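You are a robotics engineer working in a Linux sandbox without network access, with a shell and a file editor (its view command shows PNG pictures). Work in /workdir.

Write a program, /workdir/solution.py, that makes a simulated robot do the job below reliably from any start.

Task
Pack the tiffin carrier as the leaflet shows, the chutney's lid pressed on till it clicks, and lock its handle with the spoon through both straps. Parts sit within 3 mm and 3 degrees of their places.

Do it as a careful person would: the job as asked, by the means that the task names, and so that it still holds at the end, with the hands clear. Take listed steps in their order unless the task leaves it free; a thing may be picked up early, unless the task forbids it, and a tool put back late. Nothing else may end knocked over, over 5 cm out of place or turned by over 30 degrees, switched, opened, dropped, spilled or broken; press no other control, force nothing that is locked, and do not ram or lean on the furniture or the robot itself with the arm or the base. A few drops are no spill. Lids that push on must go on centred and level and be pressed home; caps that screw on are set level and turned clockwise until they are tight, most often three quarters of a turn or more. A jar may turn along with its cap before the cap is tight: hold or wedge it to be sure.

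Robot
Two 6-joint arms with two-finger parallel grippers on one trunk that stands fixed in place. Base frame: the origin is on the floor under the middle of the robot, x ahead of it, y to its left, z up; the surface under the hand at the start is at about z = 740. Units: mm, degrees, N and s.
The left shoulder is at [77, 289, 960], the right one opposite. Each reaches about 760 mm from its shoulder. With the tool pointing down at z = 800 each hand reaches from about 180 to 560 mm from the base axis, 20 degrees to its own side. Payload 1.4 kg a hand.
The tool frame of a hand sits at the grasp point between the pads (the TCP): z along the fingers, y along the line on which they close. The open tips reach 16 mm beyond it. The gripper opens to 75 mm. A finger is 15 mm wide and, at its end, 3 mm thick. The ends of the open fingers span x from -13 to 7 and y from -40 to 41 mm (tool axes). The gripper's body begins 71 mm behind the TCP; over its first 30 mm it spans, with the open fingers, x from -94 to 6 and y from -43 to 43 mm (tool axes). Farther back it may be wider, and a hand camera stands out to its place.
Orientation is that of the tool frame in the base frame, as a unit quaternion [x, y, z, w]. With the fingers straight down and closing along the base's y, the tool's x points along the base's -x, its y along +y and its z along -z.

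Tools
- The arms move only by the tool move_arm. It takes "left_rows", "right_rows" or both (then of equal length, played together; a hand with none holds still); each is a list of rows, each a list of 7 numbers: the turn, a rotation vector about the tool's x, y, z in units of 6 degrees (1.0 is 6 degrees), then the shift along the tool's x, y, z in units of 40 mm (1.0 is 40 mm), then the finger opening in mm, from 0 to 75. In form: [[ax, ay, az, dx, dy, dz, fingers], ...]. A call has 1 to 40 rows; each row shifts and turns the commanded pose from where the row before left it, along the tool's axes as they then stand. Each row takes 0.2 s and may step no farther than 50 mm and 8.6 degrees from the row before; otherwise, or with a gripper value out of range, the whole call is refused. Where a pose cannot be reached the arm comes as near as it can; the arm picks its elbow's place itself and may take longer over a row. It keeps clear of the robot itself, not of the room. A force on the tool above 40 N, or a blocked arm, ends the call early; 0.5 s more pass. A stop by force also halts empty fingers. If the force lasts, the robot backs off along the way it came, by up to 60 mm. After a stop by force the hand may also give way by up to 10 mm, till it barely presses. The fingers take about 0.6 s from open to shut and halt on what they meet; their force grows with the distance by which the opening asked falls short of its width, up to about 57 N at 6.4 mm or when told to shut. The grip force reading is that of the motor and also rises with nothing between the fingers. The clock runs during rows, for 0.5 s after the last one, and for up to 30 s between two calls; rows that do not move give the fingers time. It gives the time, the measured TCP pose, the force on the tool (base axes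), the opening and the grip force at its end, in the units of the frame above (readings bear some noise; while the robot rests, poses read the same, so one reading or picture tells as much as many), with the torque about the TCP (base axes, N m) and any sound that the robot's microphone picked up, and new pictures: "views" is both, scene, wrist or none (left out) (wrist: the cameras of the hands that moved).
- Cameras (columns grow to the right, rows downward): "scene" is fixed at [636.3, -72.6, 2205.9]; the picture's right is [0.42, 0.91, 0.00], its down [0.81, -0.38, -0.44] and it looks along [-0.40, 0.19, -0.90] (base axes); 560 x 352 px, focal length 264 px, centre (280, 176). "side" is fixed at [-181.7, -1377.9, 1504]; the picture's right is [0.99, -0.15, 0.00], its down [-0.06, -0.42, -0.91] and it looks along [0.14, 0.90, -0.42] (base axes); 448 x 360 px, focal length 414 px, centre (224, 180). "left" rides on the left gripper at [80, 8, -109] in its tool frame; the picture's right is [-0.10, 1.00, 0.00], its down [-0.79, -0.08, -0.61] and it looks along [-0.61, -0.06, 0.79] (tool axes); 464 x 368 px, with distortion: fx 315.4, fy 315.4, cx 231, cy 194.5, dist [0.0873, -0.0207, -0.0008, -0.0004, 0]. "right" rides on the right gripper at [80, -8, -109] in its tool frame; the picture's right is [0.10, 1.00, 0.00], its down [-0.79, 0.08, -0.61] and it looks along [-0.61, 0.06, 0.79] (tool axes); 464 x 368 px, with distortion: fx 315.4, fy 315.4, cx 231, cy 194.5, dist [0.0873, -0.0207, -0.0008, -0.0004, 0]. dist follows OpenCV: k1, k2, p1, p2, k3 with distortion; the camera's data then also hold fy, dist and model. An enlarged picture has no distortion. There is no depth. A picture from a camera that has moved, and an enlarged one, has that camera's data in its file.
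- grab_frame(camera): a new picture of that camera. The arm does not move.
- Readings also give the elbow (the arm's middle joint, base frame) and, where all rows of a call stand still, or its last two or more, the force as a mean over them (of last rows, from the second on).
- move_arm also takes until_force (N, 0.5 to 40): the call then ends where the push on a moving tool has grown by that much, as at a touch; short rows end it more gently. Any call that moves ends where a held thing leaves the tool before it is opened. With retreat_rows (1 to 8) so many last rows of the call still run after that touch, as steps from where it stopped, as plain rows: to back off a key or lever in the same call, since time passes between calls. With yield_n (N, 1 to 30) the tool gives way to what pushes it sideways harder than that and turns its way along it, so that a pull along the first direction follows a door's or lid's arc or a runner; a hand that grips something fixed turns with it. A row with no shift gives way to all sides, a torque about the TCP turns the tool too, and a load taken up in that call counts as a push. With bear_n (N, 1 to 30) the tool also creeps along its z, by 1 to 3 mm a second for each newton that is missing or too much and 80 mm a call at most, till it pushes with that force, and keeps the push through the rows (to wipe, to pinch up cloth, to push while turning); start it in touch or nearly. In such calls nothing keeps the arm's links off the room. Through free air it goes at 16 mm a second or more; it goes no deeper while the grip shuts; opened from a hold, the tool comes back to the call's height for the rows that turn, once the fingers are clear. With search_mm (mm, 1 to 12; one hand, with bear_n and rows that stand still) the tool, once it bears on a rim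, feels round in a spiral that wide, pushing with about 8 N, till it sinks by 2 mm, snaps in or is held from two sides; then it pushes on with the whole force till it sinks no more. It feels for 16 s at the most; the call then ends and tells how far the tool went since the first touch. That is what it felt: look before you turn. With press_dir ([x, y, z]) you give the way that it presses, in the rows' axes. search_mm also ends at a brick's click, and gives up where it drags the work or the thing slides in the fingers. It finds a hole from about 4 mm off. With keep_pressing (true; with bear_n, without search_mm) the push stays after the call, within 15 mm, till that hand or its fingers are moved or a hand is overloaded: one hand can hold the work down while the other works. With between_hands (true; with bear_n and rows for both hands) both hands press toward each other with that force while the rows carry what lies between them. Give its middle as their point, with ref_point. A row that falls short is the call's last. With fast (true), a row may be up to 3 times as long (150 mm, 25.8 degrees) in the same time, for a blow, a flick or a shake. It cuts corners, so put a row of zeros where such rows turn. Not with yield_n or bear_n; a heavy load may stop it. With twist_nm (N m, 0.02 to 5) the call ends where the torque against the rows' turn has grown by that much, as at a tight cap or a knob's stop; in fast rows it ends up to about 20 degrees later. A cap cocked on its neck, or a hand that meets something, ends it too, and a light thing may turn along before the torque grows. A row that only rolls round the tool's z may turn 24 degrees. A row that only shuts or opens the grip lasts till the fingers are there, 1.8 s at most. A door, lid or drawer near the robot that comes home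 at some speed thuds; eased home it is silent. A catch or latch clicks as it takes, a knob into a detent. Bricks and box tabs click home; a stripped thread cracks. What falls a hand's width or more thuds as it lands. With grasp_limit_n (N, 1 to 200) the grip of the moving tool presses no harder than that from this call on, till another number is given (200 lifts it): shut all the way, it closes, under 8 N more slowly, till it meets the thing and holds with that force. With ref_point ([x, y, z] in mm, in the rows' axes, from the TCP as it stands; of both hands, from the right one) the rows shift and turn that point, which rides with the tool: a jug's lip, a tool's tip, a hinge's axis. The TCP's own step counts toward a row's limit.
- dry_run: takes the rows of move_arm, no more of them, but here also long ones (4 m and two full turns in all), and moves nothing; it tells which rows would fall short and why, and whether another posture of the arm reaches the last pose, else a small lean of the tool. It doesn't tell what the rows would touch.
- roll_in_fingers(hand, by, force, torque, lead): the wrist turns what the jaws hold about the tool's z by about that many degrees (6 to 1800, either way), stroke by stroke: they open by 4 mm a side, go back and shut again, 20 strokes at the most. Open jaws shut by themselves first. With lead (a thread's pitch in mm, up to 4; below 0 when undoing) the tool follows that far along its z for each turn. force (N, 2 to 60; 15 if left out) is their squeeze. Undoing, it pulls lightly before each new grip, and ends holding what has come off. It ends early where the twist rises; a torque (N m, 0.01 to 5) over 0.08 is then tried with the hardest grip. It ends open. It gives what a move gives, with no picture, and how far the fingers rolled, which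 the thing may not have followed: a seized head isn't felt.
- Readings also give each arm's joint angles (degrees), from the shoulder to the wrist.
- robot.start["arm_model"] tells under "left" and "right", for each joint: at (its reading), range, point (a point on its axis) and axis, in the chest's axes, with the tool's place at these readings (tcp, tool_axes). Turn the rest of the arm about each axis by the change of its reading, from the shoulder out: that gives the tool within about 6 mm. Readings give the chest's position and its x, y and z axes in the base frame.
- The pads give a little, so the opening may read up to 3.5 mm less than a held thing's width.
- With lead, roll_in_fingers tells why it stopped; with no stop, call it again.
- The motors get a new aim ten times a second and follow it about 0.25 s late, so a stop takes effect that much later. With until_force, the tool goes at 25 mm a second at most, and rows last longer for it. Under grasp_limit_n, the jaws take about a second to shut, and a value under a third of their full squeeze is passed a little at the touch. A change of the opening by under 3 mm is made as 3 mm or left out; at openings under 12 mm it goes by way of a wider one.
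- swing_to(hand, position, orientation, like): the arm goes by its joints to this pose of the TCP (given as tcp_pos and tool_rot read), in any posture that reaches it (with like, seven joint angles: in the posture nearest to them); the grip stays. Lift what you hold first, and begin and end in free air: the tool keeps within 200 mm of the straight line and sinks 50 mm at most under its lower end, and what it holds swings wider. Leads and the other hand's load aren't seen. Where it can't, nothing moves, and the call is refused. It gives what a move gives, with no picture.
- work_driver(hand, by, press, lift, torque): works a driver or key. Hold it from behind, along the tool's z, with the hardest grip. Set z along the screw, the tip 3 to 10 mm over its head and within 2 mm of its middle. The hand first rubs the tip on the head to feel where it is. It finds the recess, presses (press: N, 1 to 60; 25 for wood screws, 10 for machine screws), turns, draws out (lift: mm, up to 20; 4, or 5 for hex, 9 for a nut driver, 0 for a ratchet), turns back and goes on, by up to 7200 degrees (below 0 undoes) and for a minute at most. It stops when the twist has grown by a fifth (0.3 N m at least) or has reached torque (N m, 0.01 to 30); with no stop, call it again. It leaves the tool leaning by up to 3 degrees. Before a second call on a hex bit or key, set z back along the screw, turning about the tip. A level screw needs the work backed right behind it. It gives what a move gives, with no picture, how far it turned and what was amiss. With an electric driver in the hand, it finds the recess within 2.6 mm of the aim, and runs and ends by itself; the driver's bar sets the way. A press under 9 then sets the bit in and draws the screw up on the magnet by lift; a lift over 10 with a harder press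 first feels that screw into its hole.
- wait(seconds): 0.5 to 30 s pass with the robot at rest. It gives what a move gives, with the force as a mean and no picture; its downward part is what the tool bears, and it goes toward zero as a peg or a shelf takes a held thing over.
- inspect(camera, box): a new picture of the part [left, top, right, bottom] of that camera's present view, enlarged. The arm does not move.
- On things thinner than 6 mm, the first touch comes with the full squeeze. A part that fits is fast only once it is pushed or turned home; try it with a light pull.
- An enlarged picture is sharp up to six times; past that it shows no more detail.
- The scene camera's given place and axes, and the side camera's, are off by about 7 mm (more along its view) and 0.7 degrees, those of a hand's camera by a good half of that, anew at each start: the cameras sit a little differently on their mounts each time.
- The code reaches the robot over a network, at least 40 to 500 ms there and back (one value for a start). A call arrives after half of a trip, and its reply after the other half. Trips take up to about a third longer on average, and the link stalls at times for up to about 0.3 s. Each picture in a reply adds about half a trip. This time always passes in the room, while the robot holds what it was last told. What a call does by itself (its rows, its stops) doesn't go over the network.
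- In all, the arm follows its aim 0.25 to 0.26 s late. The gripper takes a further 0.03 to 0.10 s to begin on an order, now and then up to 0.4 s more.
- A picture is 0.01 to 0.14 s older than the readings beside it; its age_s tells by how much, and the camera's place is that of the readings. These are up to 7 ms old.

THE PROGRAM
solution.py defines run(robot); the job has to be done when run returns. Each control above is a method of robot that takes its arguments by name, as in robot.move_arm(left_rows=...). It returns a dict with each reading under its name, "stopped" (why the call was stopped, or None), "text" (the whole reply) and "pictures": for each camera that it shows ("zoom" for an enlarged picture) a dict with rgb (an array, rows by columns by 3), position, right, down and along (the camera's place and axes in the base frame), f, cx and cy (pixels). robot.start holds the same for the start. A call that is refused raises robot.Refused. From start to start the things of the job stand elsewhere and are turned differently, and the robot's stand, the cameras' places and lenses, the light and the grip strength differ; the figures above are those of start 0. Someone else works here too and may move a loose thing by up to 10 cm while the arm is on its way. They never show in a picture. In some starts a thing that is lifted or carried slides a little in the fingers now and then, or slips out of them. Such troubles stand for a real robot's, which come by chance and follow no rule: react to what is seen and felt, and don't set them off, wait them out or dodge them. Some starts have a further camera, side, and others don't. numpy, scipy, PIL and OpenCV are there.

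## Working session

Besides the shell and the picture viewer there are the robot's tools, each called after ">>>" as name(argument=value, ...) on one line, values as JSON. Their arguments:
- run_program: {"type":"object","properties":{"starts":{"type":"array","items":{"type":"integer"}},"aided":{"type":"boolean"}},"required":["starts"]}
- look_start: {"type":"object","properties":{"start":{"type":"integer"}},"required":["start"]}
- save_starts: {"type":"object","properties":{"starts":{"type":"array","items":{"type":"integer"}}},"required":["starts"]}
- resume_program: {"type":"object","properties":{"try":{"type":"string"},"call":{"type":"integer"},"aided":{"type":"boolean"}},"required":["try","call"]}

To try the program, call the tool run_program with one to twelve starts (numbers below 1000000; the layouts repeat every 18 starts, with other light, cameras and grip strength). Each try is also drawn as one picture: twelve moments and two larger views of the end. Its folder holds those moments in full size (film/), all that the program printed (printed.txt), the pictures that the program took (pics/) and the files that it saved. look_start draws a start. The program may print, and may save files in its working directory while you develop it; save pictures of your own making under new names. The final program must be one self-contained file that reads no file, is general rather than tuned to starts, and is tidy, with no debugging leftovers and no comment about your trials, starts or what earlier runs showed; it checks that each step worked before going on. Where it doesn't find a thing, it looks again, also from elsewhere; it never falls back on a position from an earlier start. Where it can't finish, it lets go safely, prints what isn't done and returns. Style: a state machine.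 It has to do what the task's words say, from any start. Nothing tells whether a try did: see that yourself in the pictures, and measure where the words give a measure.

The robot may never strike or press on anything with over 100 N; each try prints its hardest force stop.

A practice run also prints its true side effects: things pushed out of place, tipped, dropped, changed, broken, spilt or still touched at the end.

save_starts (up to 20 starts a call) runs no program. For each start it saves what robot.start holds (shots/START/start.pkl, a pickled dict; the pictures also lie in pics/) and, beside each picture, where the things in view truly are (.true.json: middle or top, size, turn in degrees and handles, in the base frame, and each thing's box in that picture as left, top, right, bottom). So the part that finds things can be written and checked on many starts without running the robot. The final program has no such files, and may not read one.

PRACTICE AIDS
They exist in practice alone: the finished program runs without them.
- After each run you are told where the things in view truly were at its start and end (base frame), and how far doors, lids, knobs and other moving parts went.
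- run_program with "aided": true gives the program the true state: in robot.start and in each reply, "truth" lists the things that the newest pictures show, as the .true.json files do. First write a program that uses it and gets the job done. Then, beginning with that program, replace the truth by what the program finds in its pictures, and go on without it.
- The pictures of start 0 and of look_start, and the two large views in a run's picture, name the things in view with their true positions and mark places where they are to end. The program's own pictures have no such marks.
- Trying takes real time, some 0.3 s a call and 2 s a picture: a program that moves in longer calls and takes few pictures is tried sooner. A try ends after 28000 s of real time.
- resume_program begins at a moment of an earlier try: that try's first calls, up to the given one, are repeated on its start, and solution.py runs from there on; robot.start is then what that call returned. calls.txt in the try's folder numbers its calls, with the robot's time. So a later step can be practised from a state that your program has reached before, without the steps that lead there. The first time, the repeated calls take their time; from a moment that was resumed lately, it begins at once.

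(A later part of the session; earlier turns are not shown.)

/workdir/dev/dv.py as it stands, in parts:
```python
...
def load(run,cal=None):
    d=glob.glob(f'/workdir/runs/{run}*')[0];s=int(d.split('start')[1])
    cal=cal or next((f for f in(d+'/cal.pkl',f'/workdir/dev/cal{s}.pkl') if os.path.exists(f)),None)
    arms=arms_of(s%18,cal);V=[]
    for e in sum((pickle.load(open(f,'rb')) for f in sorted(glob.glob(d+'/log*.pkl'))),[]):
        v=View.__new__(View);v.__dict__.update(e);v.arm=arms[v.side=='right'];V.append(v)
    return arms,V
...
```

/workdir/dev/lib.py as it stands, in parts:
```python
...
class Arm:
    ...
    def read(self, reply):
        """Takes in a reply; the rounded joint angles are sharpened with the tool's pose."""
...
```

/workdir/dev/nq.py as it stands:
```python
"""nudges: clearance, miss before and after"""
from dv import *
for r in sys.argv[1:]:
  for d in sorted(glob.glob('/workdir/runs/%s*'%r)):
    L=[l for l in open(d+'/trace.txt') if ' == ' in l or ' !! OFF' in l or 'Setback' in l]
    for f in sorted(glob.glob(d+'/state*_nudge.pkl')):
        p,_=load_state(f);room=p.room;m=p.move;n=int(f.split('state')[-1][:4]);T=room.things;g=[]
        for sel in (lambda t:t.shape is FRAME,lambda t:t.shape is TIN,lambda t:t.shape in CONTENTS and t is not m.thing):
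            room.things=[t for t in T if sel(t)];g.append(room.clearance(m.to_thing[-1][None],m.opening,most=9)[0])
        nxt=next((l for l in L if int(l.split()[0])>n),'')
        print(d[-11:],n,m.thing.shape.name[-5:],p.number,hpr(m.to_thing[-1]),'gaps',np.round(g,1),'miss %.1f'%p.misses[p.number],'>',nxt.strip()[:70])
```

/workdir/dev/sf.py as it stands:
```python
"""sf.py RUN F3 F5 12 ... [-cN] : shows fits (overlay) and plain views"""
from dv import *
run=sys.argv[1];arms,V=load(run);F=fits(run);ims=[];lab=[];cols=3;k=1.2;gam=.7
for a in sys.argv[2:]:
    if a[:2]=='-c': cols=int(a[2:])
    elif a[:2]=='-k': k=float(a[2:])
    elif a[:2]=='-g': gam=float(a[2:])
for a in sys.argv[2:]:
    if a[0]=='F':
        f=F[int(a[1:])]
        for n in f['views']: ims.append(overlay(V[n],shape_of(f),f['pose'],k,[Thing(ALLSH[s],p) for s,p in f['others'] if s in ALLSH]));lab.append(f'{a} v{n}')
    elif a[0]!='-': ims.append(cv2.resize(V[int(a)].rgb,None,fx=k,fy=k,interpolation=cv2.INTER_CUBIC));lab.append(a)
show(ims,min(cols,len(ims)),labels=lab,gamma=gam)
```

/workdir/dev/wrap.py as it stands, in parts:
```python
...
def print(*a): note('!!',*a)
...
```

```bash
cd /workdir
awk '$1>=100 && $1<=175' runs/051_start84/trace.txt | cut -c1-200 | grep -v "^1[5-7][0-9] F" | head -60; cat src/g_find.py
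```

```text
103 -- orient 49 442
103 -- choose 49 442
103 == MOVE 0 tin l -20,20,0 -87,20,0 m-0.3 
104 fingers l (24,) 24.0 0.1
106 F0 tin [50] [361.5 171.4 739.7] d [2.1 0.3 -0.5 0 0 0.] sup 0.99 seen 0.68 [0.2 0.1 0.2 0 0 0.]
107 settle l [329.5 120.7 813.3] [0.2 -0.6 -0.3 0 0 -0.1] F [-0.2 -1.3 2.4]
108 F1 tin [51] [361.4 170.9 739.9] d [0 -0.5 0.1 0 0 -0.] sup 1.00 seen 0.56 [0.2 0.1 0.2 0 0 0.]
109 settle l [332.8 119 798.6] [0.5 0 0.7 0 0 0.1] F [-1.2 -0.7 2.4]
111 settle l [336 117.8 784.2] [0.6 -0.4 0.7 -0.2 -0.1 -0.] F [0.8 0.5 -0.6]
111 settle l [336 117.8 784.2] [0.6 -0.4 0.7 -0.2 -0.1 -0.] F [0.8 0.5 -0.6]
112 fingers l (0, 200) 2.6 54.2
114 settle l [328.1 120.9 822.2] [-0.5 0.8 -1.5 0 0.3 0.] F [0.3 0.9 -3.]
115 settle l [321.8 123 847.5] [0.2 1.1 -1.3 0 0.3 0.] F [0.8 1.1 -3.2]
116 F2 tin [52] [345.7 177.5 800.7] d [-0.8 0.1 -0.4 0.3 0.4 0.1] sup 1.00 seen 0.39 [0.1 0.1 0.3 0.1 0.1 0.]
116 -- sight 50 442
118 F3 frame [53] [489.7 6.4 739.7] d [0.5 -0.5 -0.5 0 0 -0.9] sup 0.96 seen 0.25 [0.2 0.4 0.7 0 0 0.2]
118 -- bring 51 442
121 F4 tin [54] [487.2 9.3 913.5] d [-0.1 0.1 0.1 0.1 -0.1 0.] sup 0.93 seen 0.39 [0.1 0.1 0.2 0.1 0.1 0.]
121 -- lower 51 442
126 F5 frame [55] [490.3 6.3 739.5] d [0.7 0 -0.2 0 0 -0.2] sup 0.94 seen 0.61 [0.4 0.2 0.6 0 0 0.6]
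126 F6 frame [56] [490.3 8.8 739.6] d [0.6 2.4 -0.1 0 0 0.] sup 0.98 seen 0.64 [0.5 0.7 0.3 0 0 0.2]
126 F7 tin [55, 56] [485.9 9.8 914.4] d [-1.3 0.5 0.9 0.1 -0.4 0.2] sup 0.99 seen 1.02 [1 0.3 0.5 0.4 0.2 1.]
129 settle l [433.1 7.9 957.6] [-0.3 0.7 1.4 0 0 -0.2] F [0.5 0.4 -1.7]
130 settle l [432.7 8.5 940.9] [-0.9 0.6 0.2 -0.1 0 0.] F [4.6 -3 0.5]
132 settle l [432.8 8.4 922.8] [0.4 -0.5 0 -0.2 0 0.] F [-5 3 -2.8]
136 settle l [432.8 8.3 904.6] [-0.9 0.5 -0.3 0 0.3 0.] F [-0.8 0.4 -2.9]
140 settle l [432.9 8.2 886.5] [-0.6 0.3 0.6 0 0.4 0.1] F [-2.1 0.7 -3.2]
143 settle l [432.9 8.2 868.3] [-0.1 0.3 0.2 -0.1 0.2 -0.1] F [1.4 -1.9 -2.3]
144 !! move_arm stopped in row 6 (left hand): the held thing left the tool; the commanded pose is now the measured one ['stopped in row 6 (left hand): the held thing left the tool; the commanded pose 
144 !! Setback: the left arm was stopped: stopped in row 6 (left hand): the held thing left the tool; the commanded pose is now the measured one
144 -- recover 57 442
147 fingers l (0.0, 200) 0.0 41.1
150 fingers l (13,) 13.0 0.1
151 settle l [434.3 7.1 880.] [-0.1 0 -3 0.2 0.2 -0.] F [0.5 0.5 -1.9]
152 settle l [433.3 7.5 908.] [-1.1 0.9 1.1 0 0 -0.] F [-1.4 0.7 -2.3]
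153 settle l [432.4 7.9 936.1] [1.1 -0.6 1.2 -0.2 -0.3 -0.] F [-5.9 2.8 -2.3]
154 settle l [431.4 8.3 964.1] [0 0.4 0.5 -0.2 -0.3 -0.] F [-5.7 3.1 -3.3]
156 fingers l (75,) 74.6 0.0
156 -- choose 57 442
156 -- search 57 442
# ----------------------------------------------------------------------------------------------
# Finding things: patches of the right colour and size seen from above, then their outlines
# ----------------------------------------------------------------------------------------------

TABLE_TINT = (0, 0, -0.1), (0.09, 0.09, 0.35)
STEEL = (0.16, 0.05, 0.7), (0.09, 0.09, 0.45)
# For each shape: its tint with that tint's spread, and the height on it at which it shows.
COLOURS = {
    FRAME: (*STEEL, 3), TIN: (*STEEL, 47), LID: (*STEEL, 17), SPOON: (*STEEL, 2),
    HANDLE: ((0.12, 0.07, -0.55), (0.1, 0.1, 0.25), 38), REST: ((0.5, -0.3, -0.3), (0.15, 0.25, 0.45), 3),
    PADDU: ((0.64, -0.52, -0.4), (0.15, 0.22, 0.4), 13), IDLI: ((0.18, 0.04, 0.73), (0.08, 0.08, 0.28), 10),
    LADDU: ((0.41, -1.25, 0.33), (0.15, 0.55, 0.35), 15), CUP: ((-0.12, -0.88, 0.29), (0.08, 0.25, 0.3), 25),
    CAP: ((-0.65, -0.43, 0.46), (0.24, 0.14, 0.3), 11)}
CONTENTS = (CUP, CAP, PADDU, IDLI, LADDU)
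ROUND = (TIN, LID, *CONTENTS)
WHOLE_TABLE = np.array([[150, -580], [880, 720]])
CELL = 3.0


def table_colour(views):
    spots = grid(np.arange(250, 650, 10), np.arange(-300, 500, 10), [TABLE_Z])
    pixels = [view.project(spots) for view in views]
    return np.median(np.vstack([sample(view.smooth, p[view.shows(p)]) for view, p in zip(views, pixels)]), axis=0)


def likeness(colour, views, spots):
    """How well what is seen at some spots agrees with a colour, from 0 to 1."""
    tint, spread = colour[:2]
    total, count = np.zeros(len(spots)), np.full(len(spots), 1e-3)
    for view in views:
        forward, _, steepness = unit(view.pose[:3, 3] - spots).T
        past_stand = (spots[:, 0] - STAND_X) * steepness + (STAND_Z - spots[:, 2]) * forward > 0
        index = np.flatnonzero((steepness > 0.5) & past_stand)
        pixels = view.project(spots[index])
        seen = view.shows(pixels)
        index, weight = index[seen], steepness[index[seen]] ** 4
        total[index] += weight * np.exp(-0.5 * np.sum(((view.tints(pixels[seen]) - tint) / spread) ** 2, 1))
        count[index] += weight
    return total / count


def patches(shape, views, area, z):
    """Poses at which a shape would cover a patch of its colour, with their scores."""
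    xs, ys = (np.arange(low, high, CELL) for low, high in np.clip(area, *WHOLE_TABLE).T)
    height = COLOURS[shape][2]
    field = likeness(COLOURS[shape], views, grid(xs, ys, [z + height])).reshape(len(xs), -1).astype(np.float32)
    steps = CELL * np.arange(-int(shape.radius / CELL) - 4, int(shape.radius / CELL) + 5)
    cells, disc = grid(steps, steps, [height]), shape in ROUND or shape is FRAME
    yaws, scores = [0] if disc else np.arange(0, 360 if shape is SPOON else 180, 3), []
    for yaw in yaws:
        gaps = length(cells[:, :2]) - shape.radius if disc else shape.distance(cells @ turn(EZ, yaw))
        inside, beside = gaps < 0.5, (gaps > 2) & (gaps < 10)
        kernel = (inside / inside.sum() - beside / beside.sum()).reshape(len(steps), -1)
        scores.append(cv2.filter2D(field, -1, kernel, borderType=cv2.BORDER_CONSTANT))
    best, turns = np.max(scores, 0), np.argmax(scores, 0)
    peaks = 10 + np.argwhere(((best == ndimage.maximum_filter(best, 13)) & (best > 0.12))[10:-10, 10:-10])
    return [(best[i, j], upright([xs[i], ys[j], z], yaws[turns[i, j]])) for i, j in peaks]


def best_views(views, thing, count):
    points = transform(thing.pose, thing.shape.skin[::5])
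    worth = [view.shows(view.project(points)).mean() ** 2 * unit(view.pose[:3, 3] - thing.middle)[2]
             / length(view.pose[:3, 3] - thing.middle) for view in views]
    return [views[i] for i in np.argsort(worth)[::-1][:count]]


def likely_poses(shape, views, others, area, levels=()):
    """The patches that none of the other things accounts for, the best first."""
    levels = [TABLE_Z + 2, *levels] + [TABLE_Z + 15] * (shape is SPOON)
    free = [(score, guess) for z in levels for score, guess in patches(shape, views, area, z)
            if not any(overlap(Thing(shape, guess), thing) for thing in others)]
    return sorted(free, key=lambda patch: -patch[0])


def find(shape, views, others, count=1, area=WHOLE_TABLE, near=None, levels=(), least=1.17):
    """Up to so many things of a shape that are none of the others, and not far from a place."""
    rated = []
    for score, guess in likely_poses(shape, views, others, area, levels)[:count + 5]:
        chosen = best_views(views, Thing(shape, guess), 6)
        tilt = 0.8 * (shape is SPOON)
        spread = [3, 3, 2.5, tilt, tilt, 0 if shape in ROUND else 2]
        if shape is FRAME:
            guess = with_straps(Fit(FRAME_FOOT, guess, chosen, spread).pose, chosen)
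        fit = Fit(shape, guess, chosen, spread, others)
        far = 0 if near is None else np.clip((length(fit.pose[:3, 3] - near) - 480) / 150, 0, 0.4)
        merit = fit.support + score - far
        if fit.support > 0.75 and fit.seen > 0.4 and merit > least:
            rated.append((merit + fit.support, Thing(shape, fit.pose)))
    things = []
    for _, thing in sorted(rated, key=lambda item: -item[0]):
        if not any(overlap(thing, other) for other in things):
            things.append(thing)
    return things[:count]


def overlap(thing, other):
    fits_in = other.shape in (TIN, LID, FRAME) and thing.shape in CONTENTS
    if fits_in or {thing.shape, other.shape} == {SPOON, REST}:
        return False
    return min(other.distance(thing.pose[:3, 3]), thing.distance(other.pose[:3, 3])) < 8


def with_straps(foot, views):
    """The pose of the frame, given that of its round foot: turned so that its straps lie on edges."""
    def on_edges(at):
        return EdgeProfiles(STRAP_EDGES, at, views, np.zeros(6), at, (), 0).nearest(np.zeros(7), 2.5)[1].sum()

    return max((foot @ upright([0, 0, 0], yaw) for yaw in range(0, 180, 2)), key=on_edges)


def find_carrier(rim_height, views, others, area):
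    """The pose of the frame, from the ring of edges that the uppermost rim on it makes."""
    xs, ys = (np.arange(low, high, 1.5) for low, high in np.transpose(area))
    spots, field = grid(xs, ys, [TABLE_Z + rim_height]), 0
    for view in views:
        slope = np.sqrt(sum(np.sum(d**2, -1) for d in np.gradient(view.smooth, axis=(0, 1)))) / view.grain
        field += sample(np.float32(slope**2 / (slope**2 + 9)), view.project(spots)) * view.shows(view.project(spots))
    ring = np.float32(np.abs(1.5 * np.hypot(*np.ogrid[-45:46, -45:46]) - 59) < 2)
    scores = cv2.filter2D(np.float32(field).reshape(len(xs), -1), -1, ring - ring.mean(), borderType=cv2.BORDER_CONSTANT)
    peaks = np.flatnonzero(scores == ndimage.maximum_filter(scores, 13))
    for x, y, _ in spots[peaks[np.argsort(-scores.flat[peaks])[:8]]]:
        stack = Thing(Shape("stack", rings=[(0, 58, 0, rim_height)]), shift(x, y, TABLE_Z))
        if not any(overlap(stack, other) for other in others):
            fit = Fit(FRAME, with_straps(stack.pose, views), views, [2, 2, 1, 0, 0, 2], [stack, *others])
            if fit.support > 0.75 and fit.seen > 0.3:
                return fit.pose
    return None


def levelling(things):
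    """The small correction of the calibrated frame that puts the things' feet on the table."""
    feet = np.array([thing.pose[:3, 3] for thing in things if not thing.shape.soft and thing.shape is not SPOON])
    middle = feet.mean(0)
    spots = feet[:, :2] - middle[:2]
    slope = np.linalg.solve(spots.T @ spots + 60**2 * np.eye(2), spots.T @ feet[:, 2])
    return pose(from_rotvec(np.degrees([-slope[1], slope[0], 0])), [*middle[:2], TABLE_Z]) @ shift(*-middle)


def find_leaflet(points, rng):
    """The leaflet's stand, from the features that lie in a plane leaning away from the robot."""
    points = points[np.all((points > [500, -600, TABLE_Z + 5]) & (points < [1200, 600, 1100]), axis=1)]
    a, b, c = points[rng.integers(0, len(points), (3, 300))]
    normals = unit(np.cross(b - a, c - a))
    inside = np.abs(np.einsum("nij,nj->ni", points - a[:, None], normals)) < 3
    sheet = points[inside[np.argmax(inside.sum(1) * (np.abs(normals[:, 0]) > 0.3))]]
    normal = np.linalg.svd(sheet - sheet.mean(0), full_matrices=False)[2][2]
    normal = normal * np.sign(normal[2])
    across = unit(np.cross(EZ, normal))
    at = pose(np.c_[across, np.cross(normal, across), normal], sheet.mean(0))
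    low, high = np.percentile(transform(inverse(at), sheet), [0.5, 99.5], axis=0)
    return Thing(Shape("leaflet", boxes=[[low - [35, 80, 60], high + [35, 35, 0]]]), at)


def bare_spots(views, things):
    """Spots where nothing but known things stands, with the radius that is flat there."""
    xs, ys = (np.arange(low, high, 5) for low, high in WHOLE_TABLE.T)
    spots = grid(xs, ys, [TABLE_Z])
    steel = [thing for thing in things if thing.shape in (TIN, LID, HANDLE, CUP, CAP)]
    bare = (likeness(TABLE_TINT, views, spots) > 0.4) | (gap_to(steel, spots, 20) < 15)
    bare = ndimage.median_filter(bare.reshape(len(xs), -1), 3)
    radii = 5 * ndimage.distance_transform_edt(np.pad(bare, 1))[1:-1, 1:-1]
    table = np.c_[spots, radii.ravel()].reshape(len(xs), -1, 4)[::4, ::4].reshape(-1, 4)
    spots = np.vstack([table] + [[*thing.pose[:3, 3], 32] for thing in things if thing.shape.soft])
    return spots[:, :3], spots[:, 3]
```

```bash
cd /workdir && cat > dev/slips.py <<'E'
import pickle,glob,re,sys
for d in sorted(glob.glob('/workdir/runs/0[345]*')):
    try: C=pickle.load(open(d+'/calls.pkl','rb'));T=open(d+'/trace.txt').read().split('\n')
    except Exception: continue
    if not T[0].startswith('0 ') or d.split('/')[-1][:3] in('048','049','050','052'): continue
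    for i,(n,k,o) in enumerate(C):
        if o.get('stopped') and 'left the tool' in o['stopped'] and 'grasp_limit_n' not in k:
            s='left' if 'left_rows' in k else 'right'
            j=max(j for j in range(i) if 'grasp_limit_n' in C[j][1] and s+'_rows' in C[j][1])
            st=[l for l in T if l and int(l.split()[0])<=i and (' -- ' in l or 'MOVE' in l or 'NUDGE' in l)]
            mv=[l for l in st if '==' in l]
            print(d[14:],i+1,'dt %.0f'%(o['time']-C[j][2]['time']),mv and mv[-1].split()[4],st and st[-1].split()[2],[round(x) for x in o[s+'_tcp_pos']],o[s+'_gripper_width'])
E
python3 dev/slips.py; awk '$1>=850' runs/051_start85/trace.txt | cut -c1-170 | head -70
```

```text
039_start1 397 dt 52 paddu lower [429, 84, 788] 31.0
039_start2 870 dt 2 idli MOVE [441, -48, 847] 36.5
039_start6 555 dt 51 paddu lower [467, 79, 811] 31.0
041_start21 271 dt 1 paddu MOVE [374, -204, 764] 32.1
044_start26 352 dt 8 paddu sight [317, -117, 863] 34.4
044_start26 508 dt 12 paddu bring [462, 72, 961] 34.4
044_start27 309 dt 18 paddu lower [329, -108, 767] 34.4
044_start30 492 dt 2 paddu NUDGE [475, -8, 772] 34.4
044_start34 1412 dt 86 spoon bring [339, -56, 1019] 75.2
045_start46 169 dt 17 paddu bring [406, 118, 839] 30.6
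045_start47 121 dt 4 tin MOVE [392, 235, 825] 0.0
045_start47 393 dt 2 paddu MOVE [322, -237, 781] 30.2
045_start50 350 dt 18 paddu bring [436, 30, 944] 30.4
046_start37 465 dt 9 idli sight [328, -156, 856] 41.6
046_start37 1080 dt 4 spoon MOVE [556, -251, 804] 18.0
047_start57 685 dt 5 idli MOVE [498, -203, 784] 35.3
047_start58 438 dt 7 paddu MOVE [486, -255, 828] 33.7
047_start58 1539 dt 4 handle MOVE [652, 263, 841] 7.1
047_start61 319 dt 9 paddu sight [458, 39, 977] 33.7
051_start76 543 dt 2 idli NUDGE [458, 29, 831] 28.8
051_start76 545 dt 2 idli recover [457, 30, 843] 12.4
051_start78 993 dt 4 lid MOVE [352, 238, 800] 0.0
051_start83 352 dt 4 paddu MOVE [498, -353, 788] 12.8
051_start84 144 dt 78 tin lower [433, 14, 853] 0.0
051_start85 114 dt 4 tin MOVE [390, 407, 824] 0.0
051_start85 879 dt 12 chutney sight [412, 83, 983] 39.4
850 settle r [430.8 133 877.2] [-0.5 -0.1 0.2 0 0 0.] F [-0.8 -1.3 -1.2]
851 settle r [430.7 132.9 897.5] [-1.3 -0.5 -3.7 -0.4 0.4 0.] F [-2.8 -1.9 -2.2]
852 settle r [430.6 132.8 917.9] [-0.8 0.3 -2.6 -0.2 0.1 0.1] F [-6.1 -4.7 -2.9]
854 fingers r (75,) 75.1 0.0
854 -- choose 204 424
854 -- check 204 424
858 F162 tin [177] [444.3 110.1 824.9] d [-0.2 2.6 -1 0 0 0.] sup 0.95 seen 0.69 [0.1 0.2 0.3 0 0 0.]
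858 F163 tin [178] [446.4 107.9 826.5] d [2.1 -2.1 1.6 0 0 -0.] sup 0.90 seen 0.79 [0.3 0.2 0.3 0 0 0.]
858 F164 laddu [177, 178] [430.1 140.5 829.9] d [-0.4 -0.3 0 0 0 0.] sup 0.98 seen 1.58 [0.1 0.1 0.2 0 0 0.]
858 F165 laddu [177, 178] [413.5 96.5 829.9] d [-0.4 -0.2 0.8 0 0 -0.] sup 0.99 seen 1.42 [0.1 0.1 0.2 0 0 0.]
858 F166 chutney cup [177, 178] [461.3 103.4 829.5] d [-0.2 -0.2 1 0 -0.4 0.] sup 0.96 seen 1.58 [0.1 0.1 0.2 0.4 0.4 0.]
858 == PLACED [0.9 -0.1 0.] t0.0 
858 -- choose 208 424
860 == MOVE 13 chutney lid l -60,10,0 -21,10,0 m-1.4 
861 fingers l (62,) 62.6 0.1
863 F167 chutney lid [179] [275.7 41 739.3] d [0.9 -0.7 -1 0 0 0.] sup 0.95 seen 0.73 [0.1 0.2 0.3 0 0 0.]
864 settle l [272.8 46 789.4] [-0.6 0.6 0.2 -0.1 -0.3 -0.1] F [-0.1 -0.5 1.5]
865 F168 chutney lid [180] [275.6 40.5 739.2] d [-0.1 -0.4 -0.1 0 0 0.] sup 0.96 seen 0.73 [0.1 0.2 0.3 0 0 0.]
868 settle l [273.3 44.6 774.5] [0.8 -0.4 -0.1 -0.1 -0.2 -0.4] F [1 -1.9 -0.3]
872 settle l [274.4 42.6 759.5] [1 -0.5 0.3 -0.1 -0.1 0.] F [-1.5 1 1.1]
873 settle l [274.4 42.6 759.5] [-0.1 0.7 0.3 0.1 0.1 0.] F [-0.5 0.3 -0.1]
874 fingers l (38, 12) 47.9 14.0
876 settle l [272 46.7 798.7] [-0.6 -0.3 -0.1 0.1 0.1 -0.] F [1.4 -1.3 -1.9]
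877 settle l [270.6 49.1 824.] [1 0.8 -0.7 0.2 0.1 0.1] F [-0.1 -0.4 -1.7]
878 F169 chutney lid [181] [274.1 46.5 802.5] d [1 -1 -0.3 -0.7 -0.7 0.] sup 0.98 seen 0.55 [0.1 0.1 0.3 0.2 0.2 0.]
878 -- sight 209 424
879 !! move_arm stopped in row 15 (left hand): the held thing left the tool; the commanded pose is now the measured one ['stopped in row 15 (left hand): the held thing le
879 !! Setback: the left arm was stopped: stopped in row 15 (left hand): the held thing left the tool; the commanded pose is now the measured one
879 -- recover 210 424
880 fingers l (38.0, 12) 39.4 0.0
880 -- sight 210 424
882 F170 tin [182] [444.5 108.9 827.3] d [0.2 -1.2 2.3 0 0 0.] sup 0.95 seen 0.60 [0.1 0.1 0.2 0 0 0.]
882 F171 chutney cup [182] [461.2 102.7 831.8] d [-0.2 0.5 0 0 0 -0.] sup 0.73 seen 0.16 [0.4 0.1 0.3 0 0 0.]
882 F172 chutney cup [182] [461.3 102.6 831.7] d [-0.2 0.5 -0.1 0 0 -0.] sup 0.73 seen 0.16 [0.7 0.2 0.9 0 0 0.]
882 -- bring 210 424
884 F173 chutney lid [183] [461 102.3 885.5] d [0.5 -0.2 0.3 -0.1 -0.2 -0.] sup 0.27 seen 0.49 [0.2 0.1 0.3 0.1 0.4 0.]
884 F174 chutney lid [183] [457.9 103.5 883.] d [-2.6 1 -2.1 0.7 1.7 0.] sup 0.44 seen 0.54 [0.3 0.1 0.6 0.4 0.6 0.]
884 F175 chutney lid [183] [457.5 103.4 886.6] d [-3 0.9 1.5 6.3 12.9 0.2] sup 0.64 seen 0.49 [0.4 0.2 0.8 0.4 0.4 0.]
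884 !! Setback: the chutney lid has slid in the fingers
884 -- recover 211 424
885 fingers l (38.0, 12) 39.4 0.1
886 settle l [457.4 103.8 907.2] [0.6 -0.6 -1.9 0.2 0.1 -0.2] F [5.4 -2.6 1.4]
886 -- sight 211 424
888 F176 tin [184] [445.5 108 826.9] d [1.1 -0.9 -0.4 0 0 -0.] sup 0.89 seen 0.62 [0.2 0.1 0.2 0 0 0.]
888 F177 chutney cup [184] [462.4 101.5 831.4] d [0.1 -0.2 0 0 0 -0.] sup 0.33 seen 0.09 [0.4 0.3 0.3 0 0 0.]
888 -- bring 211 424
890 F178 chutney lid [185] [462.5 102.6 886.5] d [-0.1 0 -0.1 0.1 0.2 -0.] sup 0.26 seen 0.48 [0.2 0.1 0.3 0.1 0.3 0.]
890 F179 chutney lid [185] [461.1 103.1 885.2] d [-1.5 0.6 -1.4 -0.6 -1.5 0.] sup 0.39 seen 0.51 [0.3 0.2 0.6 0.5 0.4 0.]
890 F180 chutney lid [185] [457.4 104 880.5] d [-5.2 1.5 -6.1 4.6 11 -0.2] sup 0.33 seen 0.43 [0.6 0.3 1.2 0.9 0.6 0.]
890 !! Setback: the chutney lid is not where it was
890 -- recover 212 424
891 fingers l (38.0, 12) 39.4 0.1
892 settle l [457.2 104.1 904.6] [0 0.5 -0.1 0 0 -0.] F [-3 2 0.1]
892 -- put_aside 212 424
892 -- bring 212 424
895 F181 chutney lid [186] [330.7 39 794.6] d [-0.1 0.1 -0.1 -0.1 0 -0.] sup 0.28 seen 0.47 [0.2 0.1 0.3 0.1 0.3 0.]
895 F182 chutney lid [186] [333.5 36 798.7] d [2.7 -3 4 -1 -0.9 0.1] sup 0.42 seen 0.40 [0.4 0.2 0.6 0.4 0.5 0.]
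895 F183 chutney lid [186] [330.5 38.5 798.6] d [-0.3 -0.5 4 2.6 1.6 0.1] sup 0.47 seen 0.38 [0.6 0.3 0.9 0.7 0.5 0.]
895 !! Setback: the chutney lid is not where it was
895 -- recover 213 424
896 fingers l (38.0, 12) 39.4 0.0
897 settle l [326.7 44.5 813.7] [-0.5 -0.1 -0.2 0.1 0.1 0.1] F [1.1 -1.6 -1.2]
898 -- put_aside 213 424
898 -- bring 213 424
900 F184 chutney lid [187] [251.7 39.6 796.2] d [-0.1 -0.3 0.3 0.1 0 0.] sup 0.34 seen 0.47 [0.2 0.1 0.3 0.1 0.3 0.]
900 F185 chutney lid [187] [251.8 39.3 796.5] d [0 -0.6 0.6 -1.5 0.4 0.1] sup 0.33 seen 0.48 [0.3 0.1 0.5 0.4 0.4 0.]
900 F186 chutney lid [187] [252.6 45.4 794.8] d [0.8 5.5 -1.2 0.6 -0.5 0.1] sup 0.30 seen 0.54 [0.3 0.2 0.7 0.6 0.5 0.]
900 !! Setback: the chutney lid is not where it was
900 -- recover 213 424
901 fingers l (38.0, 12) 39.4 0.1
```

View /workdir/runs/051_start85/film.png

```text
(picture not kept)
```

```bash
cd /workdir && awk '$1>=812 && $1<=1290' runs/051_start83/trace.txt | cut -c1-150 | grep -v settle | grep -v " tin \[" | head -120
```

```text
814 F159 laddu [169] [364.3 -69.1 741.9] d [0 0 0.1 0 0 0.] sup 1.00 seen 0.88 [0.1 0.5 0.4 0 0 0.]
819 fingers l (np.float64(36.900000000000006),) 37.0 0.1
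820 fingers l (0, 2) 31.8 6.0
825 F160 laddu [170] [367 -57.4 822.8] d [0 -0.1 0 0 0 -0.] sup 1.00 seen 0.61 [0.3 0 0.4 0 0 0.]
825 -- sight 171 453
827 -- bring 172 453
830 F162 laddu [172] [464.5 -11.7 902.4] d [0 0 0 0 0 -0.] sup 1.00 seen 0.61 [0.2 0 0.3 0 0 0.]
830 -- lower 172 453
844 -- release 172 453
845 fingers l (37,) 36.9 0.1
849 fingers l (75,) 74.8 0.0
849 -- choose 172 453
849 -- check 172 453
853 F167 laddu [174, 175] [462.2 -16.9 834.2] d [-4.8 -6 0.4 0 0 0.] sup 1.00 seen 1.22 [0.1 0.1 0.2 0 0 0.]
853 F168 chutney cup [174, 175] [512.4 0.3 832.8] d [-0.2 0.3 0.3 0 0.3 -0.] sup 0.92 seen 1.65 [0.1 0.1 0.2 0.5 0.4 0.]
853 !! OFF [6.7 -3.2 0.4] t0.0 [11]
853 -- choose 176 453
855 == NUDGE 12 laddu l -61,15,0 -61,15,0 m-16.7 
856 fingers l (37,) 36.9 0.0
858 F169 laddu [176] [463.5 -15.9 833.7] d [1.3 0.9 -0.5 0 0 -0.] sup 1.00 seen 1.00 [0.2 0.4 0.5 0 0 0.]
862 F170 laddu [177] [463.8 -15.8 833.3] d [0.3 0.1 -0.3 0 0 -0.] sup 0.93 seen 0.88 [0.2 0.4 0.5 0 0 0.]
869 fingers l (np.float64(36.900000000000006),) 36.9 0.1
870 fingers l (0, 2) 33.8 4.9
888 -- release 178 453
889 fingers l (37,) 36.8 0.4
892 fingers l (75,) 74.8 0.0
892 -- choose 178 453
892 -- check 178 453
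896 F173 laddu [178, 179] [466.7 -15 833.3] d [-2.6 -4 0 0 0 0.] sup 0.93 seen 1.16 [0.1 0.1 0.2 0 0 0.]
896 F174 chutney cup [178, 179] [516.1 2.4 832.4] d [0.5 -0.5 0.1 -0.2 -0.3 -0.] sup 0.91 seen 1.66 [0.1 0.1 0.1 0.4 0.4 0.]
896 !! OFF [7 -1.7 0.] t0.0 [11]
896 -- choose 182 453
898 == NUDGE 12 laddu r -61,-5,5 -61,-5,5 m-19.9 
899 fingers r (37,) 37.0 0.1
901 F175 laddu [180] [467 -15.6 833.1] d [0.4 -0.6 -0.1 0 0 0.] sup 1.00 seen 0.86 [0.2 0.2 0.6 0 0 0.]
903 F176 laddu [181] [466.5 -15 832.9] d [-0.5 0.6 -0.2 0 0 0.] sup 1.00 seen 0.78 [0.2 0.2 0.6 0 0 0.]
908 !! Setback: the laddu is not where it was
908 -- recover 184 453
911 fingers r (75,) 75.0 0.0
911 -- choose 184 453
911 -- search 184 453
917 F177 laddu [182, 184, 183] [466.7 -14.9 832.6] d [-1.1 -4.2 -0.6 0 0 -0.] sup 1.00 seen 1.11 [0.1 0.2 0.2 0 0 0.]
917 -- choose 189 453
919 == NUDGE 12 laddu r 120,-5,-5 120,-5,-5 m-20.6 
920 fingers r (37,) 37.0 0.0
922 F178 laddu [185] [466.6 -16 832.5] d [-0.1 -1.1 -0.1 0 0 0.] sup 0.98 seen 0.91 [0.1 0.2 0.6 0 0 0.]
928 F179 laddu [186] [467.2 -16.7 832.2] d [0.6 -0.7 -0.3 0 0 0.] sup 1.00 seen 0.89 [0.1 0.2 0.6 0 0 0.]
933 !! Setback: the laddu is not where it was
933 -- recover 191 453
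936 fingers r (75,) 75.0 0.1
936 -- choose 191 453
936 -- search 191 453
942 F180 laddu [187, 188, 189] [471.1 -15.5 828.9] d [-3.5 -0.1 -4.3 0 0 0.] sup 0.85 seen 0.92 [0.2 0.2 0.2 0 0 0.]
942 F181 laddu [188, 189, 187] [587.8 -9.1 740.8] d [2.2 -2.7 -1.2 0 0 -0.] sup 0.13 seen 1.89 [0.8 0.9 0.9 0 0 0.]
1005 F182 laddu [216, 218, 217] [406 -180.3 832.8] d [-0.3 -3.6 -0.4 0 0 0.] sup 0.64 seen 1.08 [0.3 0.2 0.3 0 0 0.]
1005 F183 laddu [218, 217, 216] [464.6 -336.6 834.7] d [4.3 -0.9 1.5 0 0 -0.] sup 0.42 seen 2.33 [0.3 0.5 0.4 0 0 0.]
1005 F184 laddu [217, 218, 216] [388.4 -312.9 831.] d [-5.9 -7.2 -2.2 0 0 0.] sup 0.44 seen 3.00 [0.3 0.3 0.2 0 0 0.]
1017 F185 laddu [223, 222, 224] [680.1 499.2 747.1] d [3.8 3.9 5.1 0 0 -0.] sup 0.59 seen 3.00 [0.3 0.3 0.5 0 0 0.]
1017 F186 laddu [223, 222, 224] [699.9 496.4 745.1] d [-6.4 1.1 3.1 0 0 0.] sup 0.61 seen 3.00 [0.3 0.2 0.4 0 0 0.]
1023 F187 laddu [225, 226, 227] [622.3 550.9 837.1] d [0 -4.4 3.8 0 0 0.] sup 0.49 seen 1.41 [0.3 0.2 0.3 0 0 0.]
1023 F188 laddu [226, 227, 225] [772.1 683.9 830.3] d [-3.2 -0.4 -2.9 0 0 -0.] sup 0.49 seen 2.72 [1.3 0.3 0.7 0 0 0.]
1023 F189 laddu [226, 227, 225] [592.8 660.9 838.5] d [0.5 -5.4 5.3 0 0 -0.] sup 0.58 seen 2.53 [0.3 0.2 0.3 0 0 0.]
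1029 F190 laddu [229, 228, 230] [689.4 491.1 742.5] d [1.1 4.8 0.5 0 0 -0.] sup 0.52 seen 3.00 [0.4 0.2 0.5 0 0 0.]
1029 F191 laddu [230, 228, 229] [636.4 554.9 832.4] d [5.1 2.6 -0.8 0 0 -0.] sup 0.50 seen 1.78 [0.4 0.2 0.4 0 0 0.]
1029 F192 laddu [229, 228, 230] [694.2 518.1 741.9] d [-6.1 -4.2 -0.1 0 0 0.] sup 0.64 seen 3.00 [0.4 0.3 0.4 0 0 0.]
1029 !! Setback: the laddu is not to be seen
1029 -- recover 220 453
1029 -- review 220 453
1083 F193 lid [233, 239, 236, 238, 237, 242] [547.6 188.9 741.2] d [-2.7 0.2 -0.4 0 0 -0.] sup 0.90 seen 4.83 [0.6 0.3 0.7 0 0 0.]
1083 F194 handle [240, 239, 238, 237, 236, 242] [727.1 251 738.7] d [-1.2 0 -0.2 0 0 0.3] sup 0.99 seen 4.29 [0.7 0.3 0.7 0 0 0.4]
1083 F195 spoon rest [252, 245, 254, 235, 244, 241] [645.7 -168.6 740.4] d [-0.7 -0.2 0.1 0 0 0.2] sup 0.98 seen 4.27 [0.8 0.5 0.6 0 0 0.6]
1083 F196 spoon [245, 252, 235, 250, 254, 246] [647.3 -158.2 755.] d [-0.1 0.8 -0.1 0 0 0.1] sup 0.99 seen 3.70 [0.6 0.7 0.6 0 0 0.3]
1083 F197 chutney lid [256, 234, 255, 241, 251, 254] [367.7 -30.8 739.7] d [0.1 0.2 -0.3 0 0 -0.] sup 0.92 seen 4.60 [0.3 0.3 0.5 0 0 0.]
1083 F198 laddu [255, 252, 245, 246, 244, 254] [481.4 -237.6 744.] d [0 -0.1 0.6 0 0 0.] sup 1.00 seen 5.69 [0.5 0.3 0.7 0 0 0.]
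1083 -- choose 228 453
1083 -- search 228 453
1089 F199 laddu [257, 258, 259] [467 -15.9 832.3] d [-4.6 -9.6 -1 0 0 0.] sup 1.00 seen 0.77 [0.2 0.2 0.2 0 0 0.]
1089 F200 laddu [258, 257, 259] [536.5 65.1 749.8] d [4.9 -9.5 7.8 0 0 0.] sup 0.33 seen 0.61 [1.4 1.4 1.8 0 0 0.]
1089 -- choose 233 453
1091 == NUDGE 12 laddu l -60,30,5 -60,30,5 m-21.1 
1092 fingers l (37,) 36.8 0.1
1094 F201 laddu [260] [467.3 -15.1 832.5] d [0.4 0.9 0.2 0 0 0.] sup 0.86 seen 0.66 [0.3 0.5 0.5 0 0 0.]
1099 !! Setback: the laddu is not where it was
1099 -- recover 235 453
1102 fingers l (75,) 74.8 0.1
1102 -- choose 235 453
1102 -- search 235 453
1168 F202 laddu [290, 292, 291] [456.9 -135.7 834.5] d [5.6 -1 1.2 0 0 0.] sup 0.49 seen 1.11 [0.2 0.3 0.3 0 0 0.]
1168 F203 laddu [292, 291, 290] [465.5 -331.7 833.7] d [5.2 4 0.4 0 0 -0.] sup 0.54 seen 1.44 [0.2 0.5 0.5 0 0 0.]
1168 F204 laddu [291, 292, 290] [383.9 -275.7 835.3] d [4.6 3 2.1 0 0 -0.] sup 0.27 seen 2.45 [0.4 0.3 0.3 0 0 0.]
1174 F205 laddu [294, 293, 295] [469.8 -20.8 829.8] d [-2.5 -0.1 -3.4 0 0 0.] sup 1.00 seen 0.69 [0.3 0.4 0.2 0 0 0.]
1174 -- choose 255 453
1176 == MOVE 12 laddu r 120,20,-5 19,20,-5 m-32.0 
1177 fingers r (37,) 37.0 0.0
1180 F206 laddu [296] [466.3 -15 830.9] d [-3.5 5.8 1.1 0 0 0.] sup 1.00 seen 0.52 [0.2 0.5 0.6 0 0 0.]
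1185 !! Setback: the laddu is not where it was
1185 -- recover 258 453
1189 fingers r (75,) 75.0 0.1
1189 -- choose 258 453
1189 -- search 258 453
1195 F207 laddu [298, 297, 299] [469.9 -16.3 829.2] d [-3.6 0.4 -4.1 0 0 0.] sup 0.80 seen 1.02 [0.2 0.2 0.2 0 0 0.]
1195 F208 laddu [297, 299, 298] [560.4 -29.1 743.2] d [-0.2 2.5 1.2 0 0 0.] sup 0.30 seen 0.73 [0.6 1.9 1.8 0 0 0.]
1195 -- choose 262 453
1198 == NUDGE 12 laddu l 20,5,-10 20,5,-10 m-27.6 
1199 fingers l (37,) 36.8 0.0
1202 F209 laddu [300] [468.3 -15.2 829.9] d [-1.6 1.1 0.7 0 0 -0.] sup 0.87 seen 0.48 [0.5 0.1 0.6 0 0 0.]
1205 F210 laddu [301] [470.5 -15.3 830.7] d [2.2 -0.1 0.8 0 0 -0.] sup 0.85 seen 0.41 [0.6 0.1 0.6 0 0 0.]
1205 F211 laddu [301] [453.3 -27.9 827.7] d [-15 -12.7 -2.2 0.1 -0.1 0.] sup 0.54 seen 0.55 [0.6 0.2 1.1 8 8 8.]
1210 fingers l (np.float64(36.900000000000006),) 36.8 0.0
1211 fingers l (0, 2) 30.8 4.5
1220 -- release 264 453
1221 fingers l (37,) 36.6 0.0
1225 fingers l (75,) 74.7 0.0
1225 -- choose 264 453
1225 -- check 264 453
1229 F214 laddu [302, 303] [467 -9.5 833.2] d [-3.5 -1.2 -0.4 0 0 0.] sup 0.91 seen 0.88 [0.1 0.1 0.2 0 0 0.]
1229 F215 chutney cup [302, 303] [516 1.8 832.1] d [-0.1 0.1 -0.7 -0.3 0.8 -0.] sup 0.94 seen 1.56 [0.2 0.1 0.2 0.4 0.4 0.]
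1229 == PLACED [1 -3 -0.4] t0.0 [11]
1229 -- choose 268 453
1231 == MOVE 11 laddu r -20,45,0 99,45,0 m-3.5 
```

```bash
cd /workdir && awk '($1>=830 && $1<=936)||($1>=1091&&$1<=1101)' runs/051_start83/trace.txt | cut -c1-150 | grep "settle\|!!\|==" ; cd dev; python3 nq.py 051; grep "MOVE 12" ../runs/051_start83/trace.txt
```

```text
833 settle l [462.3 -11.5 917.1] [0.3 -0.2 1.5 -0.1 0 0.1] F [5.6 -4.7 0.9]
834 settle l [462.5 -11.6 901.2] [0.6 -0.2 1.9 -0.1 0 0.1] F [6.4 -4.9 1.3]
838 settle l [462.4 -11.6 883.9] [1.9 -1.7 4.1 -0.6 -0.3 0.1] F [0.6 -0.3 -0.4]
839 settle l [462.3 -11.5 866.5] [0.1 0.8 -1.8 0 0.1 0.3] F [0 0.7 -0.2]
844 settle l [462.9 -11.8 867.4] [-0.1 0.5 0.7 -0.2 -0.1 -0.1] F [2.2 -1.7 -0.7]
846 settle l [462.9 -11.4 895.4] [-0.7 0.1 -0.8 0 0.1 0.] F [-5.3 4 -1.5]
847 settle l [462.8 -11.3 923.1] [-0.8 -0.2 -0.3 -0.1 -0.1 -0.] F [-5.9 5.3 -1.9]
853 !! OFF [6.7 -3.2 0.4] t0.0 [11]
855 == NUDGE 12 laddu l -61,15,0 -61,15,0 m-16.7 
861 settle l [461.3 -12 889.3] [-0.3 0 -1.3 -0.1 0.3 -0.1] F [-6.2 3.9 -2.3]
864 settle l [461.3 -11.9 873.5] [0.9 -0.4 0.6 -0.2 0 -0.] F [-4.3 2.3 -0.4]
867 settle l [461.6 -11.9 859.] [0.6 -0.3 1.2 -0.1 0.1 -0.] F [3.8 -3.7 1.1]
868 settle l [461.6 -11.9 859.] [0.1 0 -0.1 -0.1 0.2 -0.] F [5 -4.2 0.6]
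874 settle l [466.4 -5.8 861.1] [-4.2 -3.1 -1 -0.4 0.7 -0.4] F [-9 4.3 -1.8]
888 settle l [466.4 -5.8 861.1] [-2.6 -3.3 0 -0.4 0.6 -0.4] F [-3 0.1 -1.1]
890 settle l [463.8 -9.1 887.5] [0.5 -0.5 3 -0.2 -0.3 0.1] F [0.2 -1.2 -0.7]
891 settle l [463.8 -9.1 914.] [0.7 0.5 -0.2 0 -0.1 0.1] F [-7 4.9 -1.6]
896 !! OFF [7 -1.7 0.] t0.0 [11]
898 == NUDGE 12 laddu r -61,-5,5 -61,-5,5 m-19.9 
902 settle r [465.5 -14.1 889.9] [0.1 -0.3 2.4 -0.2 0 0.1] F [7.4 2.2 5.]
908 settle r [465.4 -14.1 881.4] [-0.5 0.2 9.9 0.4 -0.5 0.] F [-3.7 -2.7 5.8]
908 !! Setback: the laddu is not where it was
910 settle r [464.9 -13.5 914.7] [-1 -1.6 -8.7 -0.7 1 -0.] F [7.7 4 0.2]
919 == NUDGE 12 laddu r 120,-5,-5 120,-5,-5 m-20.6 
927 settle r [467.1 -18.1 889.3] [0.9 0.9 2.7 0 -0.5 -0.1] F [-5.4 -4.2 2.5]
933 settle r [467.9 -17.7 881.] [0.2 0.1 10.3 -0.2 -1.1 0.1] F [-1.8 -1.5 8.5]
933 !! Setback: the laddu is not where it was
935 settle r [467.7 -18.8 914.] [-2.5 -0.6 -11.3 -0.8 1 -0.1] F [2.3 1.8 -1.4]
1091 == NUDGE 12 laddu l -60,30,5 -60,30,5 m-21.1 
1099 settle l [464 -10.2 886.7] [1.6 -1.7 5.6 -0.5 -0.7 -0.2] F [1.2 -0.2 5.2]
1099 !! Setback: the laddu is not where it was
1101 settle l [464 -10.2 911.7] [-1.6 1.4 -1.5 0.6 0.3 0.] F [-0.9 0.9 -2.]
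051_start71 664 y cup 10 [-4, 25, 0] gaps [9.  8.2 9. ] miss 4.1 > 689 == PLACED [-0.2 0.1 -1.3] t0.3
051_start75 657 y cup 10 [-1, 20, 0] gaps [7.2 7.7 9. ] miss 2.4 > 691 == PLACED [0.5 -0.1 -0.9] t0.3
051_start76 210 paddu 2 [18, 0, -10] gaps [4.8 3.8 9. ] miss 2.5 > 237 == PLACED [-0.4 0.1 -0.7] t0.0 [1]
051_start76 529 idli 7 [28, -10, -8] gaps [3.2 3.8 9. ] miss 2.6 > 543 !! Setback: the left arm was stopped: stopped in row 3 (left hand)
051_start76 562 idli 7 [70, 5, 4] gaps [1.4 1.7 9. ] miss 3.1 > 596 !! OFF [1.9 -1.1 0.3] t0.0 [6]
051_start78 603 idli 8 [-151, -10, 0] gaps [3.8 3.8 4.3] miss 2.0 > 628 == PLACED [-1 -0.5 -0.9] t0.0
051_start78 726 y cup 10 [-151, -5, 0] gaps [6.5 9.  9. ] miss 1.7 > 748 == PLACED [-0.7 -1.2 0.1] t0.6
051_start78 956 y lid 13 [-146, -15, 0] gaps [5.7 9.  5.1] miss 2.5 > 979 == PLACED [-0.2 -1.2 -0.3] t1.0
051_start81 844 laddu 11 [-32, 5, 10] gaps [5.8 0.8 5.3] miss 2.4 > 867 !! OFF [-1.7 1.1 -1.] t0.0
051_start82 203 paddu 1 [-17, -5, 10] gaps [3.7 3.4 9. ] miss 3.1 > 229 == PLACED [0 -0.2 0.2] t0.0
051_start82 916 y lid 13 [-12, 5, 1] gaps [9.  6.5 5.2] miss 1.9 > 938 == PLACED [1 -0.6 -0.1] t0.7
051_start83 781 y cup 10 [-16, 25, 0] gaps [9.  8.4 9. ] miss 2.2 > 805 == PLACED [0.8 -1.2 -1.2] t0.5
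051_start83 855 laddu 12 [-61, 15, 0] gaps [ 7.5 -0.4  7.2] miss 7.5 > 896 !! OFF [7 -1.7 0.] t0.0 [11]
051_start83 898 laddu 12 [-61, -5, 5] gaps [ 7.8 -0.9  6.8] miss 7.2 > 908 !! Setback: the laddu is not where it was
051_start83 919 laddu 12 [120, -5, -5] gaps [ 9.  -0.9  7. ] miss 7.1 > 933 !! Setback: the laddu is not where it was
051_start83 1091 laddu 12 [-60, 30, 5] gaps [ 9.  -0.7  7.8] miss 7.9 > 1099 !! Setback: the laddu is not where it was
051_start83 1198 laddu 12 [20, 5, -10] gaps [ 2.  -1.3  9. ] miss 8.0 > 1229 == PLACED [1 -3 -0.4] t0.0 [11]
051_start83 1346 y lid 13 [-26, 25, 0] gaps [8.1 9.  5.5] miss 1.9 > 1372 !! OFF [1.2 -0.9 -0.6] t1.7
051_start83 1374 y lid 13 [-16, 24, -1] gaps [9.  9.  5.4] miss 2.0 > 1401 == PLACED [0.7 -0.8 -0.9] t1.0
051_start88 292 paddu 2 [34, 5, -5] gaps [0.6 1.8 1.4] miss 2.6 > 317 == PLACED [1.4 1 -0.8] t0.0
051_start88 418 paddu 4 [49, 15, -10] gaps [1.1 0.3 0.6] miss 3.4 > 441 !! OFF [-1.6 1.1 -0.4] t0.0
051_start88 657 idli 8 [15, 40, 0] gaps [6.5 3.5 7.8] miss 4.3 > 678 == PLACED [-0.3 -0.1 -0.6] t0.0
051_start88 1008 y lid 13 [5, 24, -1] gaps [9.  9.  5.3] miss 2.3 > 1039 == PLACED [-0.1 0.1 0.4] t1.2
807 == MOVE 12 laddu l -90,15,-5 19,15,-5 m-5.8 
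1176 == MOVE 12 laddu r 120,20,-5 19,20,-5 m-32.0 
```

```bash
cd /workdir/dev && export OMP_NUM_THREADS=1 OPENBLAS_NUM_THREADS=1 && python3 sf.py 051_start83 F167 F173 F176 F179
```

```text
(no output)
```

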